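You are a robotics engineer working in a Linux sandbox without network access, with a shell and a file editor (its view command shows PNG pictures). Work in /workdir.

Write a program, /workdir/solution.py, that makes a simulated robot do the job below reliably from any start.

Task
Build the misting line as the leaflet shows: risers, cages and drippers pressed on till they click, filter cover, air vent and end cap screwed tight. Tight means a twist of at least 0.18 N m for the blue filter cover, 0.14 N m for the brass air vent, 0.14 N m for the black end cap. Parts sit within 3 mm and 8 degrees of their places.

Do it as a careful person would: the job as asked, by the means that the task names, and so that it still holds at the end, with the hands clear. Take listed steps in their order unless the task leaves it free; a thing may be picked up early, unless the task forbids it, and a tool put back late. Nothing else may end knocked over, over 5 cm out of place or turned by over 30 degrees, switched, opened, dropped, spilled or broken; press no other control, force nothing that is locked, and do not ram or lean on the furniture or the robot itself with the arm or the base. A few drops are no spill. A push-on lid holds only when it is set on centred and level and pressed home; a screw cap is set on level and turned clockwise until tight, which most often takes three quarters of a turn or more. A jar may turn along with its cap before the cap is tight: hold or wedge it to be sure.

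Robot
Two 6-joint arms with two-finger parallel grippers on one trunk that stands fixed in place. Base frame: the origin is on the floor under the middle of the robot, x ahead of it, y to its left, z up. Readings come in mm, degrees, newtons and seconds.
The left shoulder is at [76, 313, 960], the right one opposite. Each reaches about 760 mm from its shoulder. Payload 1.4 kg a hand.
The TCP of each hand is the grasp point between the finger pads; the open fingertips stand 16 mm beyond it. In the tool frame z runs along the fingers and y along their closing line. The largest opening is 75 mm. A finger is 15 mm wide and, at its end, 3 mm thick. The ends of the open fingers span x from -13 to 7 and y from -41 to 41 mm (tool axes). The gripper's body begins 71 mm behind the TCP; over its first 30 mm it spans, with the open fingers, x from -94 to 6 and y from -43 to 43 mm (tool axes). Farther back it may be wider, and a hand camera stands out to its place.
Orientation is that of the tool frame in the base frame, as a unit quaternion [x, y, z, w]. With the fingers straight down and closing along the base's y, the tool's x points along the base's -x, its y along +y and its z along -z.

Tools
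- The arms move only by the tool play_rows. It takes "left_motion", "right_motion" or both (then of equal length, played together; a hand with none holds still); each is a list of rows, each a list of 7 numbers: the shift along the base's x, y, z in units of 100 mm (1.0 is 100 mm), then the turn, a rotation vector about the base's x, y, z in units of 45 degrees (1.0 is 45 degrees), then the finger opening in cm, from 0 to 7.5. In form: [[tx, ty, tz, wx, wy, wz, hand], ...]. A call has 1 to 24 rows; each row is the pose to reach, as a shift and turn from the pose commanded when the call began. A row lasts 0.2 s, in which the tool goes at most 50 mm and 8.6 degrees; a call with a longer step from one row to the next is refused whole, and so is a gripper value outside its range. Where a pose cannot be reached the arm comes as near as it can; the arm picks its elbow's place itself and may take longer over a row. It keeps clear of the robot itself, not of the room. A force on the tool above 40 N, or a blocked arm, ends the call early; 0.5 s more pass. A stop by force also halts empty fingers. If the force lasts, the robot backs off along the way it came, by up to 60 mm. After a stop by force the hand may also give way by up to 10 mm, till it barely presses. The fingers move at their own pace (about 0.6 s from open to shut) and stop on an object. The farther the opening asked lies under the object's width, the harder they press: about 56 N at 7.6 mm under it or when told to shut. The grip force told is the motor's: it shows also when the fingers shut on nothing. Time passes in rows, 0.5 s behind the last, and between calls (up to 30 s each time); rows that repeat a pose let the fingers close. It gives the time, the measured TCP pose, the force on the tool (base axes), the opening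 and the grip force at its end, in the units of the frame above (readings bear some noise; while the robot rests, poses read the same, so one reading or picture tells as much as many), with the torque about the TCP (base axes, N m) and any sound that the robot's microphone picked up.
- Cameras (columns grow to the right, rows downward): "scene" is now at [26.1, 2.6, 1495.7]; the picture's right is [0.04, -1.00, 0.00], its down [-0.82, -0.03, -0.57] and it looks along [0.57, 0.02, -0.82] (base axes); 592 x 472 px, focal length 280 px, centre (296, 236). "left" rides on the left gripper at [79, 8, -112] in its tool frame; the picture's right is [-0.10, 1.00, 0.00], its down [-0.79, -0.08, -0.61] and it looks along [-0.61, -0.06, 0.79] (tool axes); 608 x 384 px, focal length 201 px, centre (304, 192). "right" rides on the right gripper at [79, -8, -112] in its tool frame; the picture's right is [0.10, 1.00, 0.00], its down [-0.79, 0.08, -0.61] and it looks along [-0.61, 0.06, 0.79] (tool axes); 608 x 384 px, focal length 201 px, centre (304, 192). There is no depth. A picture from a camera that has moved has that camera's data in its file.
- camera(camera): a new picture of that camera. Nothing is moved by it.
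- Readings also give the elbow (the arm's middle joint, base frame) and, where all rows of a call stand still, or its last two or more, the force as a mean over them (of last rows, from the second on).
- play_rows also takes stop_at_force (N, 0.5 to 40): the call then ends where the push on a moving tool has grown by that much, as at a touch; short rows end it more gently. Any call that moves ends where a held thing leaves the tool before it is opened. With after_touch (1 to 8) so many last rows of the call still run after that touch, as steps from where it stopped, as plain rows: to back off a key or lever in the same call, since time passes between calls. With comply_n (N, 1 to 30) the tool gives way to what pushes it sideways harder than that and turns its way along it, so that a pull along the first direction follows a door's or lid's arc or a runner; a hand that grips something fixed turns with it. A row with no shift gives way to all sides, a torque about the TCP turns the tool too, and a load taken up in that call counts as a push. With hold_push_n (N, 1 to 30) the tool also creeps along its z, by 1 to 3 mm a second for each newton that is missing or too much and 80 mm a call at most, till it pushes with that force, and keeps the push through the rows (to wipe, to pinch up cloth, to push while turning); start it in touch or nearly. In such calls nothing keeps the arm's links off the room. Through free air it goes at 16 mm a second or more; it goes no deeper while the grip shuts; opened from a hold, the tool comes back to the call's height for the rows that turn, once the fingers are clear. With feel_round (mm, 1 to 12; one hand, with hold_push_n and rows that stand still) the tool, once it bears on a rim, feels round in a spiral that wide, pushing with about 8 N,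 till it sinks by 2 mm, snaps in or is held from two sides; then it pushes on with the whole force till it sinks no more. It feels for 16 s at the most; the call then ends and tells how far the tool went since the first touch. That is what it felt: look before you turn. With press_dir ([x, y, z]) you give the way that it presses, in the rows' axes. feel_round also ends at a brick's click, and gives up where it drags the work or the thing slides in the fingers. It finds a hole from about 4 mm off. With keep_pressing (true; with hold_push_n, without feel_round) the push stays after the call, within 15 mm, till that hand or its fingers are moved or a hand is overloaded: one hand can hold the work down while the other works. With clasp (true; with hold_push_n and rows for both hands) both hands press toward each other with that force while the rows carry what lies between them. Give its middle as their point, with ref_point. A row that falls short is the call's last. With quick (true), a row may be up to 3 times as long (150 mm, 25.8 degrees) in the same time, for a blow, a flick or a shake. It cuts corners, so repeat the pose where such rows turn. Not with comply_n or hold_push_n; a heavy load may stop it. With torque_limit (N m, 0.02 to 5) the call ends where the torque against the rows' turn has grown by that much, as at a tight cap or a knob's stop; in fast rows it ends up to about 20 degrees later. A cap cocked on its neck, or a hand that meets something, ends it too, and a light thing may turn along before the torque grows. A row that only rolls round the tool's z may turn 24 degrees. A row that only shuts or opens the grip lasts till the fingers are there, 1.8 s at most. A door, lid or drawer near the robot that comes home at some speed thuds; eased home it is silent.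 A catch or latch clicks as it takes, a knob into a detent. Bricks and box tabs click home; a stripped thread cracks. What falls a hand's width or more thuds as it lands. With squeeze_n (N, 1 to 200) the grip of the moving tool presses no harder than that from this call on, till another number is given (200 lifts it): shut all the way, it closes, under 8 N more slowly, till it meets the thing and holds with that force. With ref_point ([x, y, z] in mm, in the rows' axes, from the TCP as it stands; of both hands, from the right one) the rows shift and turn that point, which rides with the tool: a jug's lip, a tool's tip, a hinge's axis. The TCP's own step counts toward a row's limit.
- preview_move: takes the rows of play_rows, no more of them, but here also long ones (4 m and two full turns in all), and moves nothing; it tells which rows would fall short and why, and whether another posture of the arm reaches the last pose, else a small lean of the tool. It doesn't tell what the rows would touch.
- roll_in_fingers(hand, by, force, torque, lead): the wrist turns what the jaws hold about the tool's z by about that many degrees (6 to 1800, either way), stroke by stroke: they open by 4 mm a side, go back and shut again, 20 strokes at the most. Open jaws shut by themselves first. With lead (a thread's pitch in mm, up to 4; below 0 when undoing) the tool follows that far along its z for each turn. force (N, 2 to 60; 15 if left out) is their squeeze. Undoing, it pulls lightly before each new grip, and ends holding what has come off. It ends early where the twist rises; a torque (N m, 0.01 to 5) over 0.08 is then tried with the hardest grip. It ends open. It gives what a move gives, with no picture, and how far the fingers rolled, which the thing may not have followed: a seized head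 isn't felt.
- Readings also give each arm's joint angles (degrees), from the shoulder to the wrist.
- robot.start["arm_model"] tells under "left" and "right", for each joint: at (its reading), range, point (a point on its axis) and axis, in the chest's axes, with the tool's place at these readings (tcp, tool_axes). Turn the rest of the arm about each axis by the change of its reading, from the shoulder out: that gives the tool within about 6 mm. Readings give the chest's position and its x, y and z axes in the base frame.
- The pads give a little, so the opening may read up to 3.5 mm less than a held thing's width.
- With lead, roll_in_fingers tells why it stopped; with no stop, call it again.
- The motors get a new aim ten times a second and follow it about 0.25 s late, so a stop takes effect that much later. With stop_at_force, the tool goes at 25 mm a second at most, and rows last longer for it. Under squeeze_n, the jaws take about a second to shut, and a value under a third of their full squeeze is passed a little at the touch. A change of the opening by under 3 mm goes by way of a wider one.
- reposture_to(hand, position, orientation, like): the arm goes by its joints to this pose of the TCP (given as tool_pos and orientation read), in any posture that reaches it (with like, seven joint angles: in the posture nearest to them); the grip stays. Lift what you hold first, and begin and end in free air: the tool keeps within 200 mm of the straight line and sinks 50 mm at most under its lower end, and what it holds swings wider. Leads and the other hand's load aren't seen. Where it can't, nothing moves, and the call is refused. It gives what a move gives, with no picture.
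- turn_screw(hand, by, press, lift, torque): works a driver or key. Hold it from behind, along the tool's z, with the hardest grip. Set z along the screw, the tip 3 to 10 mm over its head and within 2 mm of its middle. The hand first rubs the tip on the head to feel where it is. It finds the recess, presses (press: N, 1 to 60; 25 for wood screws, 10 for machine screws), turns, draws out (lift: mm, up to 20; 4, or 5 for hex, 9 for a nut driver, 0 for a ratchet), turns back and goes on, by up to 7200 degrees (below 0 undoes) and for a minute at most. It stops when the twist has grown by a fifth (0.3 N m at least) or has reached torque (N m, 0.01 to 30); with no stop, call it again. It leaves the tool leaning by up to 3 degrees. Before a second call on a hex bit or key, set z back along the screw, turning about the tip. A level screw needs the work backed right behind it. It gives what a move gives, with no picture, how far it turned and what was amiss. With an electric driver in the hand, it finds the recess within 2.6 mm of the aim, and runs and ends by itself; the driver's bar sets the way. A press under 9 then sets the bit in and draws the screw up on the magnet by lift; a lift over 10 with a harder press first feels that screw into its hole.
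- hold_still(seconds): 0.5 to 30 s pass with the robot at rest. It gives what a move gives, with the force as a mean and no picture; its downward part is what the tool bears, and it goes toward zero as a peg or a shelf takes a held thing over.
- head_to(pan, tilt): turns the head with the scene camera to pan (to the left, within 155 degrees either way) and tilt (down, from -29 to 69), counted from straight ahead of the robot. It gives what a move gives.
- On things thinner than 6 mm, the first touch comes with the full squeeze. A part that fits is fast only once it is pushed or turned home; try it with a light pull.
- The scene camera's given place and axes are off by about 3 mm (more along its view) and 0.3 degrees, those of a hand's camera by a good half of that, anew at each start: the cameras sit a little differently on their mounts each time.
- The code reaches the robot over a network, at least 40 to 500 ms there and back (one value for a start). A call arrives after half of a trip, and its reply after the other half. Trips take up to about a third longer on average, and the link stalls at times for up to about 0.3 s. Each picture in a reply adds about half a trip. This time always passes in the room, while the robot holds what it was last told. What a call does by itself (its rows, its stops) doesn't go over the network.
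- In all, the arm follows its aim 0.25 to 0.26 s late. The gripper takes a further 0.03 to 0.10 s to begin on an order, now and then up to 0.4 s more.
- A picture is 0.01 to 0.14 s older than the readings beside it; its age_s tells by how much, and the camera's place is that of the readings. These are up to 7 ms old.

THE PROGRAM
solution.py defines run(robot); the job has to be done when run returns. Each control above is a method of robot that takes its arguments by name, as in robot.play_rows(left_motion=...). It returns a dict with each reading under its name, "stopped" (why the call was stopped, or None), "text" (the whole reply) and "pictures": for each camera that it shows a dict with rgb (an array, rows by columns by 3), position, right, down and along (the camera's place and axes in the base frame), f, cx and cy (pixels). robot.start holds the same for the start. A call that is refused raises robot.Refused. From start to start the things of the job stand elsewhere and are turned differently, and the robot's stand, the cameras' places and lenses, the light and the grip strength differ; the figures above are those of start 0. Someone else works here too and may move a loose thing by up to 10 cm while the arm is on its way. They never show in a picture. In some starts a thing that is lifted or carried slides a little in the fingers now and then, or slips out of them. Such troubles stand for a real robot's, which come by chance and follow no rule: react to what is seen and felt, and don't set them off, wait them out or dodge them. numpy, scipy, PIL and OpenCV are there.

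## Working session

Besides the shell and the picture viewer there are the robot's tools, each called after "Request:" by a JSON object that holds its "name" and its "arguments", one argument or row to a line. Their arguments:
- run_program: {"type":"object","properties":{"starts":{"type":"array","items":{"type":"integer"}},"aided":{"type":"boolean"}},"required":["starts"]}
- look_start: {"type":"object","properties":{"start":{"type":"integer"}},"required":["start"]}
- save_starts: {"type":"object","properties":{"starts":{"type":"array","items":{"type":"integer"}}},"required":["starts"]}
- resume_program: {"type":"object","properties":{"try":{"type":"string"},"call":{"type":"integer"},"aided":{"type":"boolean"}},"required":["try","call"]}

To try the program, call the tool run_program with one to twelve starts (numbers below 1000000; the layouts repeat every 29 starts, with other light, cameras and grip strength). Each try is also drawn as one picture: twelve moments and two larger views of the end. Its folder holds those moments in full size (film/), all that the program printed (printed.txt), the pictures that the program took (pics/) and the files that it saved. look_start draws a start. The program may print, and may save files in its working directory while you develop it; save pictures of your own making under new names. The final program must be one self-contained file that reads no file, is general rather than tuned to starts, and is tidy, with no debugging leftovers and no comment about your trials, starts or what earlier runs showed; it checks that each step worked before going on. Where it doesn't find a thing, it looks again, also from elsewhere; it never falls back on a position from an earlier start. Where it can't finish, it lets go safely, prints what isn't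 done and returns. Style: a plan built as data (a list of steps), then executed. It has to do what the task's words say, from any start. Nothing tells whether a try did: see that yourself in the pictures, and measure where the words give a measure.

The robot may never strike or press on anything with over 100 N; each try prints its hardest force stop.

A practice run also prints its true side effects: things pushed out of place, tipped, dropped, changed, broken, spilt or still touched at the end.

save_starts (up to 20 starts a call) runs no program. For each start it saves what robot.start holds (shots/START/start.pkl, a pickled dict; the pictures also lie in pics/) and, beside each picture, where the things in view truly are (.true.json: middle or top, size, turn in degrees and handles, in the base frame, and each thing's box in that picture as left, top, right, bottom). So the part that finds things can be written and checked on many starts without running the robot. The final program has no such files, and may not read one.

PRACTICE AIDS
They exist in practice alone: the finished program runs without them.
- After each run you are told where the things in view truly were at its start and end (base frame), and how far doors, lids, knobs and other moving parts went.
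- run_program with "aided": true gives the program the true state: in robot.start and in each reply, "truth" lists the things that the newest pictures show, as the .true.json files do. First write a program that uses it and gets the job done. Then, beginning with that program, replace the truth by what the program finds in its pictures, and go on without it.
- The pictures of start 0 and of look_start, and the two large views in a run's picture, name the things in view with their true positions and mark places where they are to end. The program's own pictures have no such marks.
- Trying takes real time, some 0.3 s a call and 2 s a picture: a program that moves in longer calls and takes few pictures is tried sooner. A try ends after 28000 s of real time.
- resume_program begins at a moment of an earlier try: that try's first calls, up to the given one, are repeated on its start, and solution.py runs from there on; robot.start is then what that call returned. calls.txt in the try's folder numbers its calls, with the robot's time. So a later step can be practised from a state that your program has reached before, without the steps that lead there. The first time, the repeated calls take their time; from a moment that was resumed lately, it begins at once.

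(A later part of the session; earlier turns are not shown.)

```bash
cd /workdir; ls; ls dev dev/src; wc -l dev/src/*.py; cat dev/build.sh; cat dev/drive.py
```

```text
dev
pics
runs
shots
solution.py
start0
tmp
dev:
__pycache__
b3.py
build.sh
bundle.py
bundle2.py
calib.py
close.py
drive.py
dry.py
exp.py
fingfit.py
geo.py
grip.py
harness.py
jfit.py
jlog.py
kfit.py
kfit2.py
kin.py
main.py
mkcache.py
mkworlds.py
ov.py
par.sh
parshapes.py
plot.py
refilter.py
rep.py
rig.py
shapefit.py
src
stiff.py
summ.py
tcol.py
tfind.py
tleaf.py
tsurvey.py

dev/src:
1_geometry.py
2_kit.py
3_vision.py
4_world.py
5_arm.py
6_rig.py
7_handling.py
8_job.py
  218 dev/src/1_geometry.py
  111 dev/src/2_kit.py
  198 dev/src/3_vision.py
  263 dev/src/4_world.py
  213 dev/src/5_arm.py
  207 dev/src/6_rig.py
  176 dev/src/7_handling.py
  276 dev/src/8_job.py
 1662 total
#!/bin/bash
cd /workdir/dev; cat src/[0-9]*.py > main.py
"""dev driver: logs to log.txt, snapshots before each look and step"""
from harness import *
from main import *
LOG=None; G=None
def fmt(v):
    if isinstance(v,Body): return f'{v.kind}:{v.score or 0:.2f}'
    if isinstance(v,np.ndarray): return '['+' '.join(f'{x:.2f}'.rstrip('0').rstrip('.') if abs(x)<.995 else f'{x:.1f}' for x in v.ravel())+']'
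    if isinstance(v,(float,np.floating)): return f'{v:.2f}'
    return str(v)
def note(tag,**k):
    print(f'  [{G.robot.n}] {tag}',' '.join(f'{a}={fmt(b)}' for a,b in k.items() if b is not None and not(isinstance(b,str) and not b)),file=LOG,flush=True)
_look=Rig.look
def look(self,arm=None):
    if isinstance(self.robot,Logged): snapshot(self,None)
    return _look(self,arm)
Rig.look=look
def fix(g):
    g.__class__=Fitter
    if not hasattr(g,'parts'): g.parts={'manifold':g.world.line}
    g.heard=''
    for a in g.arms:
        if not hasattr(a,'lead'): a.lead=np.zeros(6)
        a.fingers.pieces,a.rest=hand_shape(a.width)
    for b in g.world.bodies:
        b.pieces=SHAPES[b.kind]
        if not hasattr(b,'home'): b.home=None
    for k in PACKED: g.parts[k]=g.world.of_kind(k)[0]
    for b in g.world.members:
        if isinstance(b,Body) and b.slack is not None and np.ndim(b.slack)==1: b.slack=np.diag(b.slack**2)
    return g
def begin(robot,state=None):
    global LOG,G
    LOG=open('log.txt','w'); main.note=note
    G=fix(restore(robot,*state)) if state else Fitter(Logged(robot))
    return G
def drive(robot,state=None,steps=None):
    g=begin(robot,state); t0=time.time(); c0=time.process_time()
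    try:
        if not state: g.survey(); note('survey',missing=[b.kind for b in g.world.bodies if not b.known])
        for step in PLAN:
            if step.name in g.parts or steps and not any(s in step.name for s in steps) or step.host not in g.parts: continue
            snapshot(g,None); print(f'## {step.name} state {g.robot.n} t={g.robot.last["t"]} real={time.time()-t0:.0f} cpu={time.process_time()-c0:.0f}',file=LOG,flush=True)
            if not g.carry_out(step):
                print('NOT DONE',step.name)
                g.recover()
                for a in g.arms:
                    if a.load: g.put_back(a)
        snapshot(g,None)
        for a in g.arms: g.park(a)
    except Exception: traceback.print_exc(file=sys.stdout); traceback.print_exc(file=LOG)
    print(f'## end state {g.robot.n} t={g.robot.last["t"]} real={time.time()-t0:.0f} cpu={time.process_time()-c0:.0f}',file=LOG,flush=True)
    g.robot.save()
```

```bash
cd /workdir/dev; cat src/0*.py src/1_geometry.py src/2_kit.py 2>/dev/null
```

```text
"""Builds the misting line of the leaflet.

The program keeps a model of the table: every part as a simple solid, and the
errors of both arms and all cameras.  A Kalman filter corrects it with the
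outlines in each picture.  PLAN, at the end, lists the steps.
Lengths are in mm, angles in radians unless a name says otherwise.
"""
import copy
import functools
import itertools
from collections import namedtuple

import cv2
import numpy as np
from scipy.spatial import ConvexHull
from scipy.spatial.transform import Rotation

def note(*a, **k): pass  # DEV
DEG = np.pi / 180
UP = np.array([0.0, 0.0, 1.0])
TABLE = 740.0


# ---------------------------------------------------------------- poses

def unit(v):
    v = np.asarray(v, float)
    return v / np.maximum(np.linalg.norm(v, axis=-1, keepdims=True), 1e-9)


def skew(v):
    return np.array([[0, -v[2], v[1]], [v[2], 0, -v[0]], [-v[1], v[0], 0]])


def rot(v):
    angle = np.sqrt(np.dot(v, v)) + 1e-12
    k = skew(v) / angle
    return np.eye(3) + np.sin(angle) * k + (1 - np.cos(angle)) * k @ k


def turn_of(R):
    return Rotation.from_matrix(R).as_rotvec()


def aiming(a, b):
    """The shortest rotation that takes direction a to direction b."""
    axis = np.cross(a, b)
    return rot(unit(axis) * np.arctan2(np.linalg.norm(axis), np.dot(a, b)))


def pose(t=(0, 0, 0), R=np.eye(3)):
    T = np.eye(4)
    T[:3, :3], T[:3, 3] = R, t
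    return T


def inverse(T):
    return pose(-T[:3, 3] @ T[:3, :3], T[:3, :3].T)


def carry(T, points):
    return np.asarray(points, float) @ T[:3, :3].T + T[:3, 3]


def raised(T, height):
    return pose(UP * height) @ T


def adjoint(T):
    R = T[:3, :3]
    return np.block([[R, skew(T[:3, 3]) @ R], [0 * R, R]])


def gap(A, B):
    """Shift and turn that lead from pose A to pose B."""
    return np.r_[B[:3, 3] - A[:3, 3], turn_of(B[:3, :3] @ A[:3, :3].T)]


def moved(T, step):
    return pose(T[:3, 3] + step[:3], rot(step[3:]) @ T[:3, :3])


def swung(T, point, angle):
    """The pose turned about the plumb line through a point."""
    return pose(point, rot(UP * angle)) @ pose(-point) @ T


def tool_axes(heading, tilt):
    """Fingers leaning forward from straight down by tilt, closing level."""
    return rot(UP * heading) @ rot([0, -tilt, 0]) @ np.diag([-1.0, 1.0, -1.0])


def heading_of(T):
    return np.arctan2(-T[0, 1], T[1, 1])


def spread(level, height, lean, yaw=0.0):
    """The covariance of a pose, from deviations in mm and degrees."""
    return np.diag([level, level, height, lean * DEG, lean * DEG, yaw * DEG]) ** 2


# ---------------------------------------------------------------- solids

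VAGUE = (np.nan,) * 3       # the colour of what hides things but has no usable outline


class Lathe:
    """A solid of revolution; its profile (r, z[, colour]) runs out, up and in."""

    sky = 0.28      # how much brighter its top is than its sides

    def __init__(self, colour, profile, at=(0, 0, 0), R=np.eye(3)):
        self.at, self.R, self.tone = np.array(at, float), R, colour
        self.r, self.z = np.array([p[:2] for p in profile], float).T
        self.colours = np.array([p[2] if p[2:] else colour for p in profile[1:]], float)
        self.dr, self.dz = np.diff(self.r), np.diff(self.z)
        self.middle = self.at + R[:, 2] * (self.z.min() + self.z.max()) / 2
        self.size = np.hypot(self.r.max(), np.ptp(self.z) / 2)
        self.corners = np.vstack([self.circle(r, z, 12)[0] for r, z in zip(self.r, self.z)]) @ R.T + at

    @staticmethod
    def circle(r, z, count):
        a = np.arange(count) * 2 * np.pi / count
        return np.c_[r * np.cos(a), r * np.sin(a), z + 0 * a], np.c_[-np.sin(a), np.cos(a), 0 * a]

    def hit(self, eye, rays):
        """Distance, colour and normal where each ray meets the solid."""
        o, d = (eye - self.at) @ self.R, rays @ self.R
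        r0, z0, flat = self.r[:-1], self.z[:-1], self.dz == 0
        rise, run = np.where(flat, 1, self.dz), np.where(flat, self.dr, 1)
        k, dz = self.dr / rise, d[:, 2:] + 1e-12
        ro, oo = r0 + k * (o[2] - z0), o[:2] @ o[:2]
        dd, od = (d[:, :2] ** 2).sum(1)[:, None], (d[:, :2] @ o[:2])[:, None]
        a, b = dd - (k * dz) ** 2 + 1e-12, od - ro * k * dz
        root = b * b - a * (oo - ro * ro)
        t = np.where(flat, (z0 - o[2]) / dz, (-b - np.sign(rise) * np.sqrt(np.abs(root))) / a)
        f = np.where(flat, (np.sqrt(np.abs(oo + t * (2 * od + t * dd))) - r0) / run, (o[2] + t * dz - z0) / rise)
        t = np.where((f >= 0) & (f <= 1) & (t > 1) & (flat | (root > 0)), t, np.inf)
        face, t = t.argmin(1), t.min(1)
        out = unit(o[:2] + np.minimum(t, 1e4)[:, None] * d[:, :2])
        return t, self.colours[face], unit(np.c_[out * self.dz[face, None], -self.dr[face]]) @ self.R.T

    def outline(self, eye, step):
        """Points and tangents of the rims and of the flanks as seen from eye."""
        e = (eye - self.at) @ self.R
        lines = [self.circle(r, z, int(min(2 * np.pi * r / step, 90)))
                 for r, z in zip(self.r, self.z) if r > step]
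        for r, z, dr, dz in zip(self.r, self.z, self.dr, self.dz):
            count = int(min(dz / step + 0.3, 40))
            cosine = (r + dr / dz * (e[2] - z)) / np.hypot(e[0], e[1]) if count > 0 else 1
            if abs(cosine) < 1:
                for a in np.arctan2(e[1], e[0]) + np.arccos(cosine) * np.array([1, -1]):
                    out = np.array([np.cos(a), np.sin(a), 0])
                    lines.append(segment(r * out + z * UP, dr * out + dz * UP, count))
        return [(points @ self.R.T + self.at, along @ self.R.T) for points, along in lines]

    def distance(self, points):
        p = (points - self.at) @ self.R
        wall = self.dz > 0
        out = np.hypot(p[:, :1], p[:, 1:2]) - np.maximum(self.r[:-1], self.r[1:])[wall]
        beyond = np.maximum(self.z[:-1][wall] - p[:, 2:], p[:, 2:] - self.z[1:][wall])
        return np.where((out > 0) & (beyond > 0), np.hypot(out, beyond), np.maximum(out, beyond)).min(1)


class Block:
    """A convex solid, given by its corners."""

    sky = 0.28

    def __init__(self, colour, corners):
        self.corners, self.tone = np.array(corners, float), colour
        self.planes = np.unique(ConvexHull(self.corners).equations.round(5), axis=0)
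        on = np.abs(self.corners @ self.planes[:, :3].T + self.planes[:, 3]) < 0.01
        self.edges = [(a, b - a) for (a, i), (b, j) in itertools.combinations(zip(self.corners, on), 2)
                      if (i & j).sum() >= 2]
        self.middle = (self.corners.min(0) + self.corners.max(0)) / 2
        self.size = np.linalg.norm(self.corners - self.middle, axis=1).max()

    def hit(self, eye, rays):
        normals = self.planes[:, :3]
        facing = rays @ normals.T + 1e-12
        t = -(normals @ eye + self.planes[:, 3]) / facing
        enter = np.where(facing < 0, t, -np.inf)
        first = enter.max(1)
        first[(first > np.where(facing > 0, t, np.inf).min(1)) | (first < 1)] = np.inf
        return first, np.tile(np.array(self.tone, float), (len(rays), 1)), normals[enter.argmax(1)]

    def outline(self, eye, step):
        return [segment(start, run, int(min(np.linalg.norm(run) / step + 0.7, 50))) for start, run in self.edges]

    def distance(self, points):
        return (points @ self.planes[:, :3].T + self.planes[:, 3]).max(1)


def segment(start, run, count):
    return start + (np.arange(count)[:, None] + 0.5) / max(count, 1) * run, np.tile(unit(run), (count, 1))


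def box(colour, xs, ys, zs):
    return Block(colour, list(itertools.product(xs, ys, zs)))


def rod(colour, start, end, radius):
    run = np.subtract(end, start)
    length = np.linalg.norm(run)
    return Lathe(colour, [(0, 0), (radius, 0), (radius, length), (0, length)], start, aiming(UP, unit(run)))


def overshadowed(piece):
    piece = copy.copy(piece)
    piece.sky = -0.2
    return piece


def shade(colour, factor=0.3):
    return tuple(factor * c for c in colour)


# ---------------------------------------------------------------- the kit

RED, GREEN, BLUE, YELLOW = (185, 62, 55), (62, 135, 62), (62, 98, 172), (215, 180, 55)
ORANGE, BRASS, WOOD, NAVY = (215, 120, 52), (190, 138, 35), (185, 148, 98), (72, 102, 155)
WHITE, GREY, DARK, BLACK = (245, 243, 240), (140, 144, 148), (82, 85, 88), (58, 58, 58)
PAPER, TABLE_TOP = (215, 212, 196), (150, 141, 124)

# Distance of each socket from the filter, along the line.
FILTER, VENT, END = 0, 72, 400
GREEN_PORT, YELLOW_PORT, BLUE_PORT, RED_PORTS = 130, 190, 250, (303, 345)


def riser(colour):
    return [Lathe(colour, [(0, 0), (3.7, 0), (4.75, 1.5), (4.75, 13.8), (9.5, 13.8), (9.5, 19), (6.75, 19), (6.75, 75.1),
                           (14.7, 75.1), (14.7, 78.2), (10.9, 78.2), (10.9, 87.7), (7.15, 87.7),
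                           (7.15, 78, shade(colour)), (0, 78, shade(colour))])]


def manifold():
    def neck(x, body, shoulder, thread, top, bore):
        return Lathe(DARK, [(0, 11.4), (body, 11.4), (body, shoulder), (thread, shoulder), (thread, top), (bore, top),
                            (bore, 45, shade(DARK)), (0, 45, shade(DARK))], (x, 0, 0))

    pieces = [box(shade(WOOD, 0.93), (-59.5, 439.5), (-42.1, 42.1), (0, 11.4)),
              rod(shade(DARK, 0.85), (0, 0, 30), (END, 0, 30), 12), rod(ORANGE, (-52, 0, 30), (0, 0, 30), 8.1),
              neck(FILTER, 26.8, 55.8, 19.7, 72, 13.5), neck(VENT, 12.9, 52, 7.05, 63.1, 4.3),
              neck(END, 16.65, 52, 10.65, 63.9, 7.8)]
    pieces += [box(WHITE, (x - 5, x + 5), (-16.8, 16.8), (11.4, 42.6)) for x in (101, 278)]
    for x, colour in zip((GREEN_PORT, YELLOW_PORT, BLUE_PORT) + RED_PORTS, (GREEN, YELLOW, BLUE, RED, RED)):
        pieces.append(rod(DARK, (x - 13, 0, 30), (x + 13, 0, 30), 14.35))
        pieces.append(Lathe(colour, [(0, 30), (10.4, 30), (10.4, 62), (5.3, 62), (5.3, 48, shade(colour)),
                                     (0, 48, shade(colour))], (x, 0, 0)))
    return pieces


SHAPES = {
    "manifold": manifold(),
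    "leaflet": [Block(PAPER, [(x, y, z) for x in (-210, 210) for y, z in ((-96, 0), (97, 0), (49, 265))])],
    "riser block": [box(WOOD, (-110, 110), (-22.5, 22.5), (0, 20))],
    "nozzle block": [box(WOOD, (-65, 65), (-22.5, 22.5), (0, 20))],
    "seal stand": [Lathe(WOOD, [(0, 0), (24.5, 0), (24.5, 15.7), (18.9, 15.7, shade(WOOD, 0.4)),
                                (18.9, 19, shade(WOOD, 0.5)), (0, 19)])],
    "seal": [Lathe((175, 70, 58), [(22, 0.4), (27.15, 0.4), (27.15, 3.9), (22, 3.9), (22, 0.4, shade(RED))])],
    "screen": [Lathe(WHITE, [(8.85, 0.5), (12.55, 0.5), (12.55, 7.2), (11.5, 7.2), (11.5, 63, (135, 133, 125)),
                             (12.55, 63), (12.55, 69.9), (8.85, 69.9), (8.85, 0.5, shade(WHITE))])],
    "cover": [Lathe(NAVY, [(0, 0), (27.4, 0), (27.4, 19), (25.5, 19), (24.5, 69.1), (20, 78),
                           (0, 78, shade(NAVY, 1.2))])],
    "end cap": [Lathe(BLACK, [(0, 0), (16.7, 0), (16.7, 16.9), (0, 16.9, shade(BLACK, 1.2))])],
    "vent": [Lathe(BRASS, [(0, 0), (13.45, 0), (13.45, 13.2), (12.5, 13.2), (12.5, 33.6), (5, 38), (5, 43.9),
                          (0, 43.9)])],
    "dripper": [Lathe(RED, [(0, 0), (3.7, 0), (4.75, 1.5), (4.75, 14.4), (11.9, 14.4), (11.9, 26.3), (3.1, 26.3),
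                            (2.3, 35.6, BLACK), (0, 35.6, BLACK)])],
    "green riser": riser(GREEN),
    "yellow riser": riser(YELLOW),
    "blue riser": riser(BLUE),
    "nozzle": [Lathe(ORANGE, [(0, 0), (5.5, 0), (7, 2), (7, 10.2), (8.1, 10.2), (8.1, 20), (2.45, 20),
                              (2.45, 26.3), (1.3, 28.1), (0, 28.1)])],
    "spinner": [Lathe(WHITE, [(3.05, 0), (7.6, 0), (7.6, 10.1), (3.05, 10.1), (3.05, 0, shade(WHITE))])],
    "cage": [Lathe(shade(GREY, 0.9), [(11.5, 0), (14.5, 0), (14.5, 8.7), (11.5, 8.7), (11.5, 0, shade(GREY, 0.45))]),
             Lathe(GREY, [(0, 32.8), (14.65, 32.8), (14.65, 41), (12.4, 42.7, shade(GREY, 1.15)),
                          (0, 42.7, shade(GREY, 1.15))])],
}

# The parts that come in holders, each with the place of its foot there, and those that stand on the table.
PACKED = {"riser block": [("yellow riser", -90, 6), ("blue riser", -45, 6), ("green riser", 0, 6),
                          ("dripper", 45, 6), ("dripper", 90, 6)],
          "nozzle block": [("nozzle", x, 14) for x in (-43.3, 0, 43.3)],
          "seal stand": [("seal", 0, 15.7)]}
LOOSE = ["cover", "vent", "screen"] + ["cage"] * 3 + ["end cap"] + ["spinner"] * 3
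YAWS = {"manifold": range(-130, -49, 3), "leaflet": range(-130, -49, 4), "riser block": range(0, 360, 6),
        "nozzle block": range(0, 180, 7)}


# How each part is held: the height on it of the pinch between the fingertips, and its width there.
GRIPS = {"seal": (1.5, 54.3), "screen": (60, 25), "cover": (48, 50), "end cap": (7, 33.4), "vent": (24, 24.8),
         "dripper": (20, 23.7), "green riser": (83, 21.5), "yellow riser": (83, 21.5), "blue riser": (83, 21.5),
         "nozzle": (15.2, 16.2), "spinner": (5.2, 15.3), "cage": (37, 29.4)}
PINCH = np.array([2.5, 0, 13])      # in the tool's frame


def height_of(kind):
    return max(piece.corners[:, 2].max() for piece in SHAPES[kind])


def hand_shape(width):
    """The two fingers, and the rest of the hand that its camera sees, in the tool's frame."""
    def slab(colour, side, rows):
        return Block(colour, [(x, side * (width / 2 + y), z) for z, far, outer in rows
                              for x in (6.2, far) for y in (0.155 - 0.049 * z, outer)])

    fingers = [slab(BLACK, side, rows) for side in (1, -1) for rows in (
        [(15, -1.9, 2.85), (8, -11.7, 4.05), (-5, -24.3, 6.3), (-12, -30, 7.5)], [(-12, -30, 7.5), (-44, -56, 20.7)])]
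    rest = [slab(VAGUE, side, [(-43, -60, 22), (-71, -94, 33)]) for side in (1, -1)]
    rest += [box(VAGUE, (-94, 9), (-46, 46), (-102, -57)), rod(VAGUE, (-44, 0, -240), (-44, 0, -100), 33)]
    return fingers, rest


@functools.lru_cache(maxsize=None)
def hand_points(width):
    """Points on the edges and faces of the whole hand, to test it for room."""
    fingers, rest = hand_shape(width)
    backs = [Block(VAGUE, [(x, side * (width / 2 + y), z) for x, z, outer in ((-7, 15, 3), (-21, 0, 6), (-94, -56, 26))
                           for y in (2, outer)] + [(6, side * (width / 2 + 2), -56)]) for side in (1, -1)]
    lens = Block(VAGUE, [(x, y, z) for x, z in ((68, -118), (88, -104), (104, -123), (85, -138)) for y in (-28, 28)])
    blocks = fingers + backs + rest[:3] + [lens, box(VAGUE, (-15, 75), (-18, 18), (-129, -117))]
    lines = [(block.corners, None) for block in blocks]
    for block in blocks:
        lines += block.outline(None, 4 if block in fingers else 10)
    return np.vstack([points for points, _ in lines] + [rest[3].corners])
```

```bash
cd /workdir/dev; cat src/3_vision.py
```

```text
# ---------------------------------------------------------------- pictures

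CHANNELS = np.array([[0.577, 0.577, 0.577], [1.2, 0, -1.2], [-0.7, 1.4, -0.7]], np.float32)

# The stretches of outline that a picture should show of one body: place, normal, the colour step
# across it, which side the body lies on, and how the place follows a small move of the body.
Outline = namedtuple("Outline", "uv normal step side slope")
Fit = namedtuple("Fit", "score twist info pull")
FINGERS = (0, 1)    # the numbers of the hands' fingers among the solids


def picture_pose(picture):
    u, _, v = np.linalg.svd(np.c_[picture["right"], picture["down"], picture["along"]])
    return pose(picture["position"], u @ v)


class View:
    """A picture, with its colours balanced on the table's top."""

    def __init__(self, picture, camera):
        self.camera, self.pose, self.f = camera, camera.pose, picture["f"]
        self.centre = np.array([picture["cx"], picture["cy"]]) - 0.5
        self.corner = np.array(picture["rgb"].shape[1::-1]) - 1
        self.rgb = self.balanced(np.asarray(picture["rgb"], np.float32))
        self.light = cv2.GaussianBlur((self.rgb / 255) ** 2.2, (0, 0), 0.6)
        self.slopes = {}

    def balanced(self, rgb):
        tone = np.log((rgb[2::4, 2::4] + 1) / TABLE_TOP)
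        rays = self.rays(np.argwhere(tone[..., 0] < np.inf)[:, ::-1] * 4 + 2).reshape(tone.shape)
        floor = self.pose[:3, 3] + rays * (TABLE - self.pose[2, 3]) / np.minimum(rays[..., 2:], -0.01)
        table = (np.abs(floor[..., :2] - [550, 0]) < [200, 500]).all(2)
        gain = np.zeros(3)
        for tint, bright in ((0.35, 0.55), (0.15, 0.4), (0.09, 0.35)):
            plain = table & (np.ptp(tone - gain, axis=2) < tint) & (np.abs((tone - gain).mean(2)) < bright)
            gain = np.median(tone[plain], axis=0) if plain.sum() > 60 else gain
        near = cv2.GaussianBlur(np.dstack([(tone - gain) * plain[..., None], plain]), (0, 0), 5)
        gain = gain + near[..., :3] / (near[..., 3:] + 0.03)
        return rgb * cv2.resize(np.exp(-gain).astype(np.float32), rgb.shape[1::-1])

    def project(self, points):
        c = (points - self.pose[:3, 3]) @ self.pose[:3, :3]
        return c[..., :2] / np.maximum(c[..., 2:], 1) * self.f + self.centre, c[..., 2]

    def rays(self, uv):
        return unit(np.c_[(uv - self.centre) / self.f, np.ones(len(uv))]) @ self.pose[:3, :3].T

    def slope(self, points, T):
        """Pixels that points move by, for a small shift and turn of the frame T."""
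        c = carry(inverse(self.pose), points)
        lens = np.concatenate([np.broadcast_to(np.eye(2), (len(c), 2, 2)), -(c[:, :2] / c[:, 2:])[:, :, None]], 2)
        shift = lens * (self.f / c[:, 2, None, None]) @ self.pose[:3, :3].T @ T[:3, :3]
        return np.concatenate([shift, np.cross(carry(inverse(T), points)[:, None], shift)], 2)

    def match(self, line, uv, reach):
        """Offset along the normal, and quality, of the edge that lies nearest to each place."""
        s = np.arange(-reach - 0.5, reach + 0.6, 0.5)
        at, along = uv[:, None] + s[:, None] * line.normal[:, None], line.normal[:, None, ::-1] * [1, -1]
        light = sum(cv2.remap(self.light, (at + k * along).astype(np.float32), None, cv2.INTER_CUBIC,
                              borderMode=cv2.BORDER_REPLICATE) for k in (-1, 0, 1))
        light = np.maximum(light / 3, 1e-5)
        seen, wanted = 255 * light ** (1 / 2.2) @ CHANNELS.T, line.step @ CHANNELS.T
        quality = likeness(seen[:, 2:] - seen[:, :-2], wanted[:, None], 0.12)
        edge = np.einsum("nsc,nc->ns", light[:, 2:] - light[:, :-2], wanted @ CHANNELS / (light.mean(1) + 0.01) ** 0.55)
        peak = (edge[:, 1:-1] >= edge[:, :-2]) & (edge[:, 1:-1] > edge[:, 2:])
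        rank = peak * quality[:, 1:-1] * np.exp(-1.4 * (s[2:-2] / reach) ** 2)
        i, j = np.arange(len(uv)), rank.argmax(1) + 1
        a, b, c = edge[i, j - 1], edge[i, j], edge[i, j + 1]
        offset = s[j + 1] + 0.25 * np.clip((a - c) / np.minimum(a - 2 * b + c, -1e-9), -1, 1)
        before, after = light[i, j - 1].mean(1), light[i, j + 3].mean(1)
        bloom = 0.3 * (after - before) / (after + before)       # bright things look larger than they are
        return offset + bloom, quality[i, j] * (rank.max(1) > 0.02)

    def search(self, line, cov, rng, tries=400):
        """The move of a body, within cov, that lays its outline best on the picture's edges."""
        some = rng.permutation(len(line.uv))[:250]
        uv, normal, wanted = line.uv[some], line.normal[some].astype(np.float32), line.step[some] @ CHANNELS.T
        values, vectors = np.linalg.eigh(cov)
        root = vectors * np.sqrt(np.abs(values))
        slope = (line.slope[some] @ root).reshape(-1, 6).T
        blur = np.sqrt((slope ** 2).sum() / len(uv)) / 2
        best, width = np.zeros((1, 6)), 1.3
        for count in (tries, tries // 2, tries // 3, tries // 4):
            z = np.vstack([best, best[rng.integers(len(best), size=count)] + width * rng.normal(size=(count, 6))])
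            x, y = np.clip(uv + 0.5 + (z @ slope).reshape(len(z), -1, 2), 0, self.corner).astype(int).transpose(2, 0, 1)
            both = self.gradients(int(np.clip(blur * width, 1, 4)))[y, x]
            across = both[..., :3] * normal[:, :1] + both[..., 3:] * normal[:, 1:]
            fits = likeness(across, wanted.astype(np.float32), 0.15, np.linalg.norm(both, axis=2))
            best, width = z[np.argsort(0.002 * (z * z).sum(1) - fits.mean(1))[:6]], width * 0.42
        return root @ best[0]

    def gradients(self, blur):
        if blur not in self.slopes:
            down, right = np.gradient(cv2.GaussianBlur(self.rgb @ CHANNELS.T, (0, 0), blur) * 2 * blur, axis=(0, 1))
            self.slopes[blur] = np.dstack([right, down])
        return self.slopes[blur]

    def settle(self, line, twist, cov):
        """Fits a body's outline from a first guess; also tells how much the picture knows of its pose."""
        rows = np.einsum("nk,nkj->nj", line.normal, line.slope)
        rows = np.c_[rows, 0.15 * line.side, 0.06 * line.normal]    # the whole outline may be swollen or displaced
        prior = np.eye(9)
        prior[:6, :6] = np.linalg.inv(cov + spread(0.02, 0.02, 0.02, 0.02))
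        x = np.r_[twist, 0, 0, 0]
        for reach, tolerance in ((2.5, 1.2), (2, 0.7), (1.5, 0.5), (1.5, 0.4)):
            shift = line.slope @ x[:6]
            offset, quality = self.match(line, line.uv + shift, reach)
            offset += (shift * line.normal).sum(1)
            for _ in range(2):
                weight = quality / (1 + ((offset - rows @ x) / tolerance / 1.5) ** 2) ** 2
                weight *= min(1, 120 / (weight.sum() + 1)) / 0.35 ** 2
                info, pull = rows.T * weight @ rows, rows.T * weight @ offset
                x = np.linalg.solve(info + prior, pull)
        contrast = np.minimum(np.linalg.norm(line.step, axis=1), 70)
        close = np.minimum(quality / 0.5, 1) * np.exp(-((offset - rows @ x) / 0.8) ** 2)
        through = info[:6, 6:] @ np.linalg.inv(info[6:, 6:] + np.eye(3))
        return Fit(close @ contrast / (contrast.sum() + 100), x[:6],
                   info[:6, :6] - through @ info[6:, :6], pull[:6] - through @ pull[6:])

    def fit(self, line, cov, rng, enough=0.62):
        best = self.settle(line, np.zeros(6), cov)
        if best.score < enough:
            best = max(best, self.settle(line, self.search(line, cov, rng), cov), key=lambda fit: fit.score)
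        return best


def likeness(seen, wanted, share, strength=None):
    """0 to 1: how well a colour gradient agrees with the expected step."""
    size = np.linalg.norm(wanted, axis=-1)
    along = np.maximum((seen * wanted).sum(-1) / size, 0)
    strength = np.linalg.norm(seen, axis=-1) if strength is None else strength
    return (along / (strength + 2)) ** 2 * np.tanh(along / (4 + share * size))


def resemblance(rgb, colour):
    """0 to 1 for each pixel: how much more it looks like the colour than like the table."""
    def nearness(colour, luma, chroma):
        d = np.log((rgb + 12) / np.add(colour, 12, dtype=np.float32))
        mean = d.mean(-1)
        return np.exp(-0.5 * (((d - mean[..., None]) ** 2).sum(-1) / chroma ** 2 + (mean / luma) ** 2))

    near = nearness(colour, 0.3, 0.08 + 0.45 * np.log(np.add(colour, 12)).std())
    return near / (near + nearness(TABLE_TOP, 0.25, 0.06) + 0.15)


def cast(solids, eye, rays):
    """Distance, number and colour of the first of the solids, (pieces, pose), that each ray meets."""
    depth = np.where(rays[:, 2] < -0.02, (TABLE - eye[2]) / np.minimum(rays[:, 2], -0.02), 1e4)
    who, rgb = np.full(len(rays), -1), np.tile(np.array(TABLE_TOP, float), (len(rays), 1))
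    for number, (pieces, T) in enumerate(solids):
        o, d = carry(inverse(T), eye), rays @ T[:3, :3]
        for piece in pieces:
            to = piece.middle - o
            clear = to @ to - piece.size ** 2
            near = np.flatnonzero(d @ to > (np.sqrt(clear) if clear > 0 else -np.inf))
            if len(near):
                t, colour, normal = piece.hit(o, d[near])
                first = t < depth[near]
                near = near[first]
                depth[near], who[near] = t[first], number
                rgb[near] = colour[first] * (0.72 + piece.sky * normal[first] @ T[2, :3])[:, None]
    return depth, who, rgb


def outlines(view, solids, numbers):
    """For each numbered solid, the Outline that the view should show, or None."""
    eye, points, tangents, owner = view.pose[:3, 3], [np.zeros((0, 3))], [np.zeros((0, 3))], []
    for number in numbers:
        pieces, T = solids[number]
        o = carry(inverse(T), eye)
        for piece in pieces:
            distance = max(np.linalg.norm(piece.middle - o) - piece.size / 2, 40)
            step = np.clip(piece.size * view.f / distance / 6, 1.2, 3.5) * distance / view.f
            for p, t in piece.outline(o, step):
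                points.append(carry(T, p))
                tangents.append(t @ T[:3, :3].T)
                owner += [number] * len(p)
    points, tangents, owner = np.vstack(points), np.vstack(tangents), np.array(owner, int)
    uv, ahead = view.project(points)
    keep = (ahead > 20) & (uv > 4).all(1) & (uv < view.corner - 4).all(1)
    points, tangents, owner, uv = points[keep], tangents[keep], owner[keep], uv[keep]
    normal = unit(view.project(points + 0.01 * tangents)[0] - uv)[:, ::-1] * [-1, 1]
    across = uv + np.array([-1.6, -0.4, 0.4, 1.6])[:, None, None] * normal
    depth, who, rgb = (a.reshape(4, len(uv), *a.shape[1:]) for a in cast(solids, eye, view.rays(across.reshape(-1, 2))))
    distance, step = np.linalg.norm(points - eye, axis=1), rgb[2] - rgb[1]
    size, crowd = np.linalg.norm(step, axis=1), np.linalg.norm(rgb[[0, 3]] - rgb[[1, 2]], axis=2).max(0)
    side = 1.0 * (who[1] == owner) - (who[2] == owner)
    clean = ((np.abs(depth[1:3].min(0) - distance) < 2 + 0.03 * distance) & (who[1:3] == owner).any(0)
             & (size > np.where(side, 14, 0.33 * np.linalg.norm(rgb[1:3], axis=2).max(0))) & (crowd < 0.45 * size))
    clean &= ~((who[1:3] != owner) & np.isin(who[1:3], FINGERS)).any(0)
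    found = []
    for number in numbers:
        k = clean & (owner == number)
        found.append(Outline(uv[k], normal[k], step[k], side[k], view.slope(points[k], solids[number][1]))
                     if k.sum() >= 8 else None)
    return found
```

```bash
cd /workdir/dev; cat src/4_world.py
```

```text
# ---------------------------------------------------------------- the model of the table

STANDING, IN_HOLE = spread(3, 0.1, 0.2, 2), spread(0.7, 0.2, 2.5)
WORK_AREA = np.mgrid[300:930:3, -540:540:3].transpose(1, 2, 0).astype(np.float32)


class Body:
    """A part, holder or camera whose pose, given in its parent's frame, the filter estimates."""
    jumps = 0  # DEV

    def __init__(self, world, kind):
        self.world, self.kind, self.pieces = world, kind, SHAPES.get(kind, [])
        self.slot = world.enrol(self, 6)
        self.parent = self.local = self.slack = self.score = self.home = None
        self.misses, self.not_at, self.sure, self.fitted = 0, [], True, False

    @property
    def known(self):
        return self.local is not None and (self.parent is None or self.parent.known)

    @property
    def held(self):
        return any(arm.load is self for arm in self.world.arms)

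    @property
    def pose(self):
        return self.parent.pose @ self.local if self.parent else self.local

    def put(self, parent, local, doubt, slack=None):
        """Sets the pose anew. The slack is how far it may jump from one picture to the next."""
        self.parent, self.local, self.slack = parent, local, doubt if slack is None else slack
        self.misses = 0
        self.world.cov[self.slot, :] = self.world.cov[:, self.slot] = 0
        self.loosen(doubt)

    def lose(self):
        self.parent = self.local = None
        self.fitted = False

    def loosen(self, doubt):
        self.world.cov[self.slot, self.slot] += doubt

    def jacobian(self):
        J = self.parent.jacobian() if self.parent else np.zeros((6, len(self.world.cov)))
        J[:, self.slot] += adjoint(self.pose)
        return J

    def nudge(self, step):
        if self.local is not None:
            self.local = self.local @ pose(step[:3], rot(step[3:]))

    def family(self):
        """The body and the parts in it, each with its pose in the body's frame."""
        return [(self, np.eye(4))] + [(part, part.local) for part in self.world.bodies
                                      if part.parent is self and part.local is not None]


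def joined(lines, frame):
    """The outlines of several bodies as one, moving with a common frame."""
    lines = [line._replace(slope=line.slope @ adjoint(inverse(body.pose) @ frame)) for body, line in lines]
    return Outline(*map(np.concatenate, zip(*lines)))


class World:
    """Everything the program believes, and the Kalman filter that corrects it."""

    def __init__(self):
        self.cov, self.members, self.arms = np.zeros((0, 0)), [], []
        self.rng = np.random.default_rng(0)
        self.bodies = [Body(self, kind) for kind in ["manifold", "leaflet", *PACKED, *LOOSE]]
        self.line, self.range = self.bodies[0], 220
        for holder, parts in PACKED.items():
            for kind, x, z in parts:
                part = Body(self, kind)
                part.home = (self.of_kind(holder)[0], pose((x, 0, z)))
                part.put(*part.home, IN_HOLE)
                self.bodies.append(part)

    def enrol(self, member, count):
        self.members.append(member)
        self.cov = np.pad(self.cov, (0, count))
        return slice(len(self.cov) - count, len(self.cov))

    def of_kind(self, kind):
        return [body for body in self.bodies if body.kind == kind]

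    def nudge(self, step):
        for member in self.members:
            member.nudge(step[member.slot])

    def solids(self):
        """The bodies that have a pose, and their solids followed by those of the arms."""
        bodies = [arm.fingers for arm in self.arms] + [body for body in self.bodies if body.known]
        solids = [([*map(overshadowed, body.pieces)] if body.held else body.pieces, body.pose) for body in bodies]
        return bodies, solids + [solid for arm in self.arms for solid in arm.solids()]

    def sights(self, view):
        """Each body that the view should show, its outline, and how the states move it before the camera."""
        bodies, solids = self.solids()
        own, camera = view.camera.parent, view.camera.jacobian()
        numbers = [i for i, body in enumerate(bodies)
                   if body.kind != "fingers" or body.parent is own and not own.load]
        seen = [(bodies[i], line) for i, line in zip(numbers, outlines(view, solids, numbers)) if line]
        seen.sort(key=lambda pair: (pair[0].kind != "fingers", pair[0].kind == "leaflet", pair[0] is not self.line,
                                    -len(pair[1].uv)))
        return [(body, line, adjoint(inverse(body.pose)) @ (body.jacobian() - camera)) for body, line in seen]

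    def align(self, view):
        """A first correction of an unsure camera, from all that stands on the table together."""
        lines = [(body, line) for body, line, _ in self.sights(view)
                 if body.kind != "leaflet" and body.parent not in self.arms]
        if lines:
            whole = joined(lines, self.line.pose)
            H = adjoint(inverse(self.line.pose)) @ (self.line.jacobian() - view.camera.jacobian())
            cov = H @ self.cov @ H.T
            doubt = np.sqrt(np.median(np.einsum("nki,ij,nkj->n", whole.slope, cov, whole.slope)))
            if doubt > 2:
                twist = view.search(whole, cov, self.rng, 2500 if doubt > 5 else 600)
                return self.cov @ H.T @ np.linalg.solve(cov + 1e-9 * np.eye(6), twist)
        return np.zeros(len(self.cov))

    def observe(self, view):
        """Corrects the model by one picture, and scores every body that it should show."""
        total = self.align(view) if self.line.known else np.zeros(len(self.cov))
        self.nudge(total)
        for _ in range(3):
            view.pose = view.camera.pose
            step, cov, shift = -total, self.cov.copy(), 0
            for body in self.bodies:
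                body.score = None
            for body, line, H in self.sights(view):
                mean, doubt = H @ step, H @ cov @ H.T
                fit = view.fit(line, doubt + np.outer(mean, mean), self.rng)
                if body.slack.any() and fit.score < 0.8:
                    jump = view.fit(line, doubt + np.outer(mean, mean) + body.slack, self.rng)
                    if jump.score > max(fit.score + 0.1, 0.55):
                        fit, doubt = jump, doubt + body.slack
                        cov[body.slot, body.slot] += body.slack
                        body.jumps += 1  # DEV
                body.score = fit.score
                if fit.score < 0.4:
                    continue
                pull, gain = fit.pull - fit.info @ mean, np.linalg.inv(np.eye(6) + fit.info @ doubt)
                gain = cov @ H.T @ gain
                step = step + gain @ pull
                cov -= gain @ fit.info @ H @ cov
                shift = max(shift, np.abs(line.slope @ fit.twist).mean())
            self.nudge(step)
            total += step
            if shift < 0.8:
                break
        self.cov, view.pose = (cov + cov.T) / 2, view.camera.pose
        for body in self.bodies:
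            if body.score is not None:
                body.misses = body.misses + 1 if body.score < (0.3 if body.sure else 0.45) else 0

    def proposals(self, view, body, turns, count):
        """Free places on the table where the picture has the colours of the body, turned in one of these ways."""
        painted = np.zeros_like(view.rgb) + np.float32(TABLE_TOP)
        for pieces, T in self.solids()[1]:
            for piece in pieces:
                uv, ahead = view.project(carry(T, piece.corners))
                if (ahead > 5).sum() > 2:
                    hull = cv2.convexHull(np.clip(uv[ahead > 5], -9000, 9000).round().astype(np.int32))
                    cv2.fillConvexPoly(painted, hull, VAGUE if piece.tone == PAPER else piece.tone)
        corners = np.vstack([piece.corners for piece in body.pieces])
        size, middle = np.ptp(corners, axis=0).max(), (corners.min(0) + corners.max(0)) / 2
        stride, centre = 1 if size < 100 else 2, [550, 0, TABLE]
        grid, maps, found = WORK_AREA[::stride, ::stride], {}, []
        floor = carry(inverse(view.pose), np.dstack([grid, 0 * grid[..., 0] + TABLE])).astype(np.float32)
        allowed = np.ones(grid.shape[:2], bool)
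        if self.line.known and body.kind != "leaflet":
            place = carry(inverse(self.line.pose), np.dstack([grid, 0 * allowed]))
            allowed = (np.abs(place[..., 0] - 200) < self.range + 180) & (place[..., 1] < self.range)
        for spot in body.not_at:
            allowed &= np.linalg.norm(grid - spot, axis=2) > 12
        for R in turns:
            lift = UP * -(corners @ R.T)[:, 2].min() - (R @ middle) * [1, 1, 0]
            score = np.zeros(grid.shape[:2], np.float32)
            for point, colour, weight in self.sample(body, pose(lift + centre, R), view.pose[:3, 3]):
                if colour not in maps:
                    free = np.nan_to_num(1 - resemblance(painted, colour) / 0.87)
                    maps[colour] = (resemblance(view.rgb, colour) * free + 0.15 * (1 - free)).astype(np.float32)
                c = floor + np.float32((point - centre) @ view.pose[:3, :3])
                uv = c[..., :2] / np.maximum(c[..., 2:], 1) * np.float32(view.f) + np.float32(view.centre)
                score += weight * cv2.remap(maps[colour], uv, None, cv2.INTER_LINEAR)
            score -= 0.7 * cv2.GaussianBlur(score, (0, 0), min(size, 90) / 3 / stride)
            peaks = (score == cv2.dilate(score, np.ones((9, 9)))) & (score > 0.12) & allowed
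            found += [(s, pose(lift + [*xy, TABLE], R)) for s, xy in zip(score[peaks], grid[peaks])]
        found.sort(key=lambda pair: -pair[0])
        free = ((s, T) for s, T in found if self.room(carry(T, corners[::3]), floor=False).min() > -4)
        return list(itertools.islice(free, count))

    def sample(self, body, T, eye):
        """Some points of the body and its parts that the eye sees, with their colours and weights."""
        solids, points, tones = [(member.pieces, T @ local) for member, local in body.family()], [], []
        pieces = [(number, piece, at) for number, (pieces, at) in enumerate(solids) for piece in pieces]
        for number, piece, at in pieces:
            mix = self.rng.dirichlet([0.6 / len(piece.corners) ** 0.5] * len(piece.corners), 150)
            rays = unit(carry(at, mix @ piece.corners) - eye)
            depth, who, rgb = cast([solids[number]], eye, rays)
            own = (who == 0) & (np.abs(np.log(rgb / piece.tone)).max(1) < 0.3)
            points += list((eye + rays * depth[:, None])[own][:max(36 // len(pieces), 2)])
            tones += [piece.tone] * (len(points) - len(tones))
        return [(point, tone, 1 / tones.count(tone) / len(set(tones))) for point, tone in zip(points, tones)]

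    def trial(self, view, body, doubt):
        """Moves a body, with the parts in it, onto the nearest outline that fits. Gives the score."""
        members, score = [member for member, _ in body.family()], 0
        for _ in range(2):
            bodies, solids = self.solids()
            lines = outlines(view, solids, [bodies.index(member) for member in members])
            if any(lines):
                whole = joined([pair for pair in zip(members, lines) if pair[1]], body.pose)
                fit = view.fit(whole, doubt, self.rng, 0.85)
                body.nudge(fit.twist)
                score = fit.score
        return score

    def find_at_home(self, view, part):
        """Tells whether a missing part is in its holder."""
        if part.home and part.home[0].known:
            part.put(*part.home, IN_HOLE)
            part.sure = self.trial(view, part, 2 * IN_HOLE) > 0.55
            if not part.sure:
                part.lose()
        return part.known

    def find(self, view, body, lying=False):
        """Looks for one body, whose place isn't sure, all over a picture. Tells whether it was found."""
        if lying:
            doubt, turns = spread(3, 3, 8), [rot(UP * a * DEG) @ rot([0, 90 * DEG, 0]) for a in range(0, 360, 20)]
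        else:
            doubt, turns = STANDING, [rot(UP * yaw * DEG) for yaw in YAWS.get(body.kind, [0])]
        before, body.parent, body.local = (body.parent, body.local), None, None
        best = (0.9 if body.kind in YAWS else 1.22 if view.camera.parent else 1.12, None)
        for colour, body.local in self.proposals(view, body, turns, 12 if lying else 6):
            score = self.trial(view, body, doubt * (9 if body.kind == "leaflet" else 1.7))
            if score > 0.5 and score + colour > best[0]:
                best = (score + colour, body.local)
        body.parent, body.local = before
        if best[1] is not None and not (body.known and np.linalg.norm(gap(body.pose, best[1])[:3]) < 5):
            body.put(None, best[1], doubt, 0 * doubt if body is self.line else doubt)
        body.sure = best[1] is not None and (body.kind in YAWS or view.camera.parent is not None)
        body.best = best[0]  # DEV
        return best[1] is not None

    def room(self, points, ignore=(), floor=True):
        """Each point's distance, up to 30, from the table and from all bodies but the ignored ones."""
        least = np.minimum(points[:, 2] - TABLE, 30) if floor else np.full(len(points), 30.0)
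        low, high = points.min(0), points.max(0)
        for body in self.bodies:
            if body.known and body not in ignore:
                T = body.pose
                for piece in body.pieces:
                    middle, reach = carry(T, piece.middle), (piece.size + 30) ** 2
                    if ((middle - np.clip(middle, low, high)) ** 2).sum() < reach:
                        near = np.flatnonzero(((points - middle) ** 2).sum(1) < reach)
                        if len(near):
                            least[near] = np.minimum(least[near], piece.distance(carry(inverse(T), points[near])))
        return least
```

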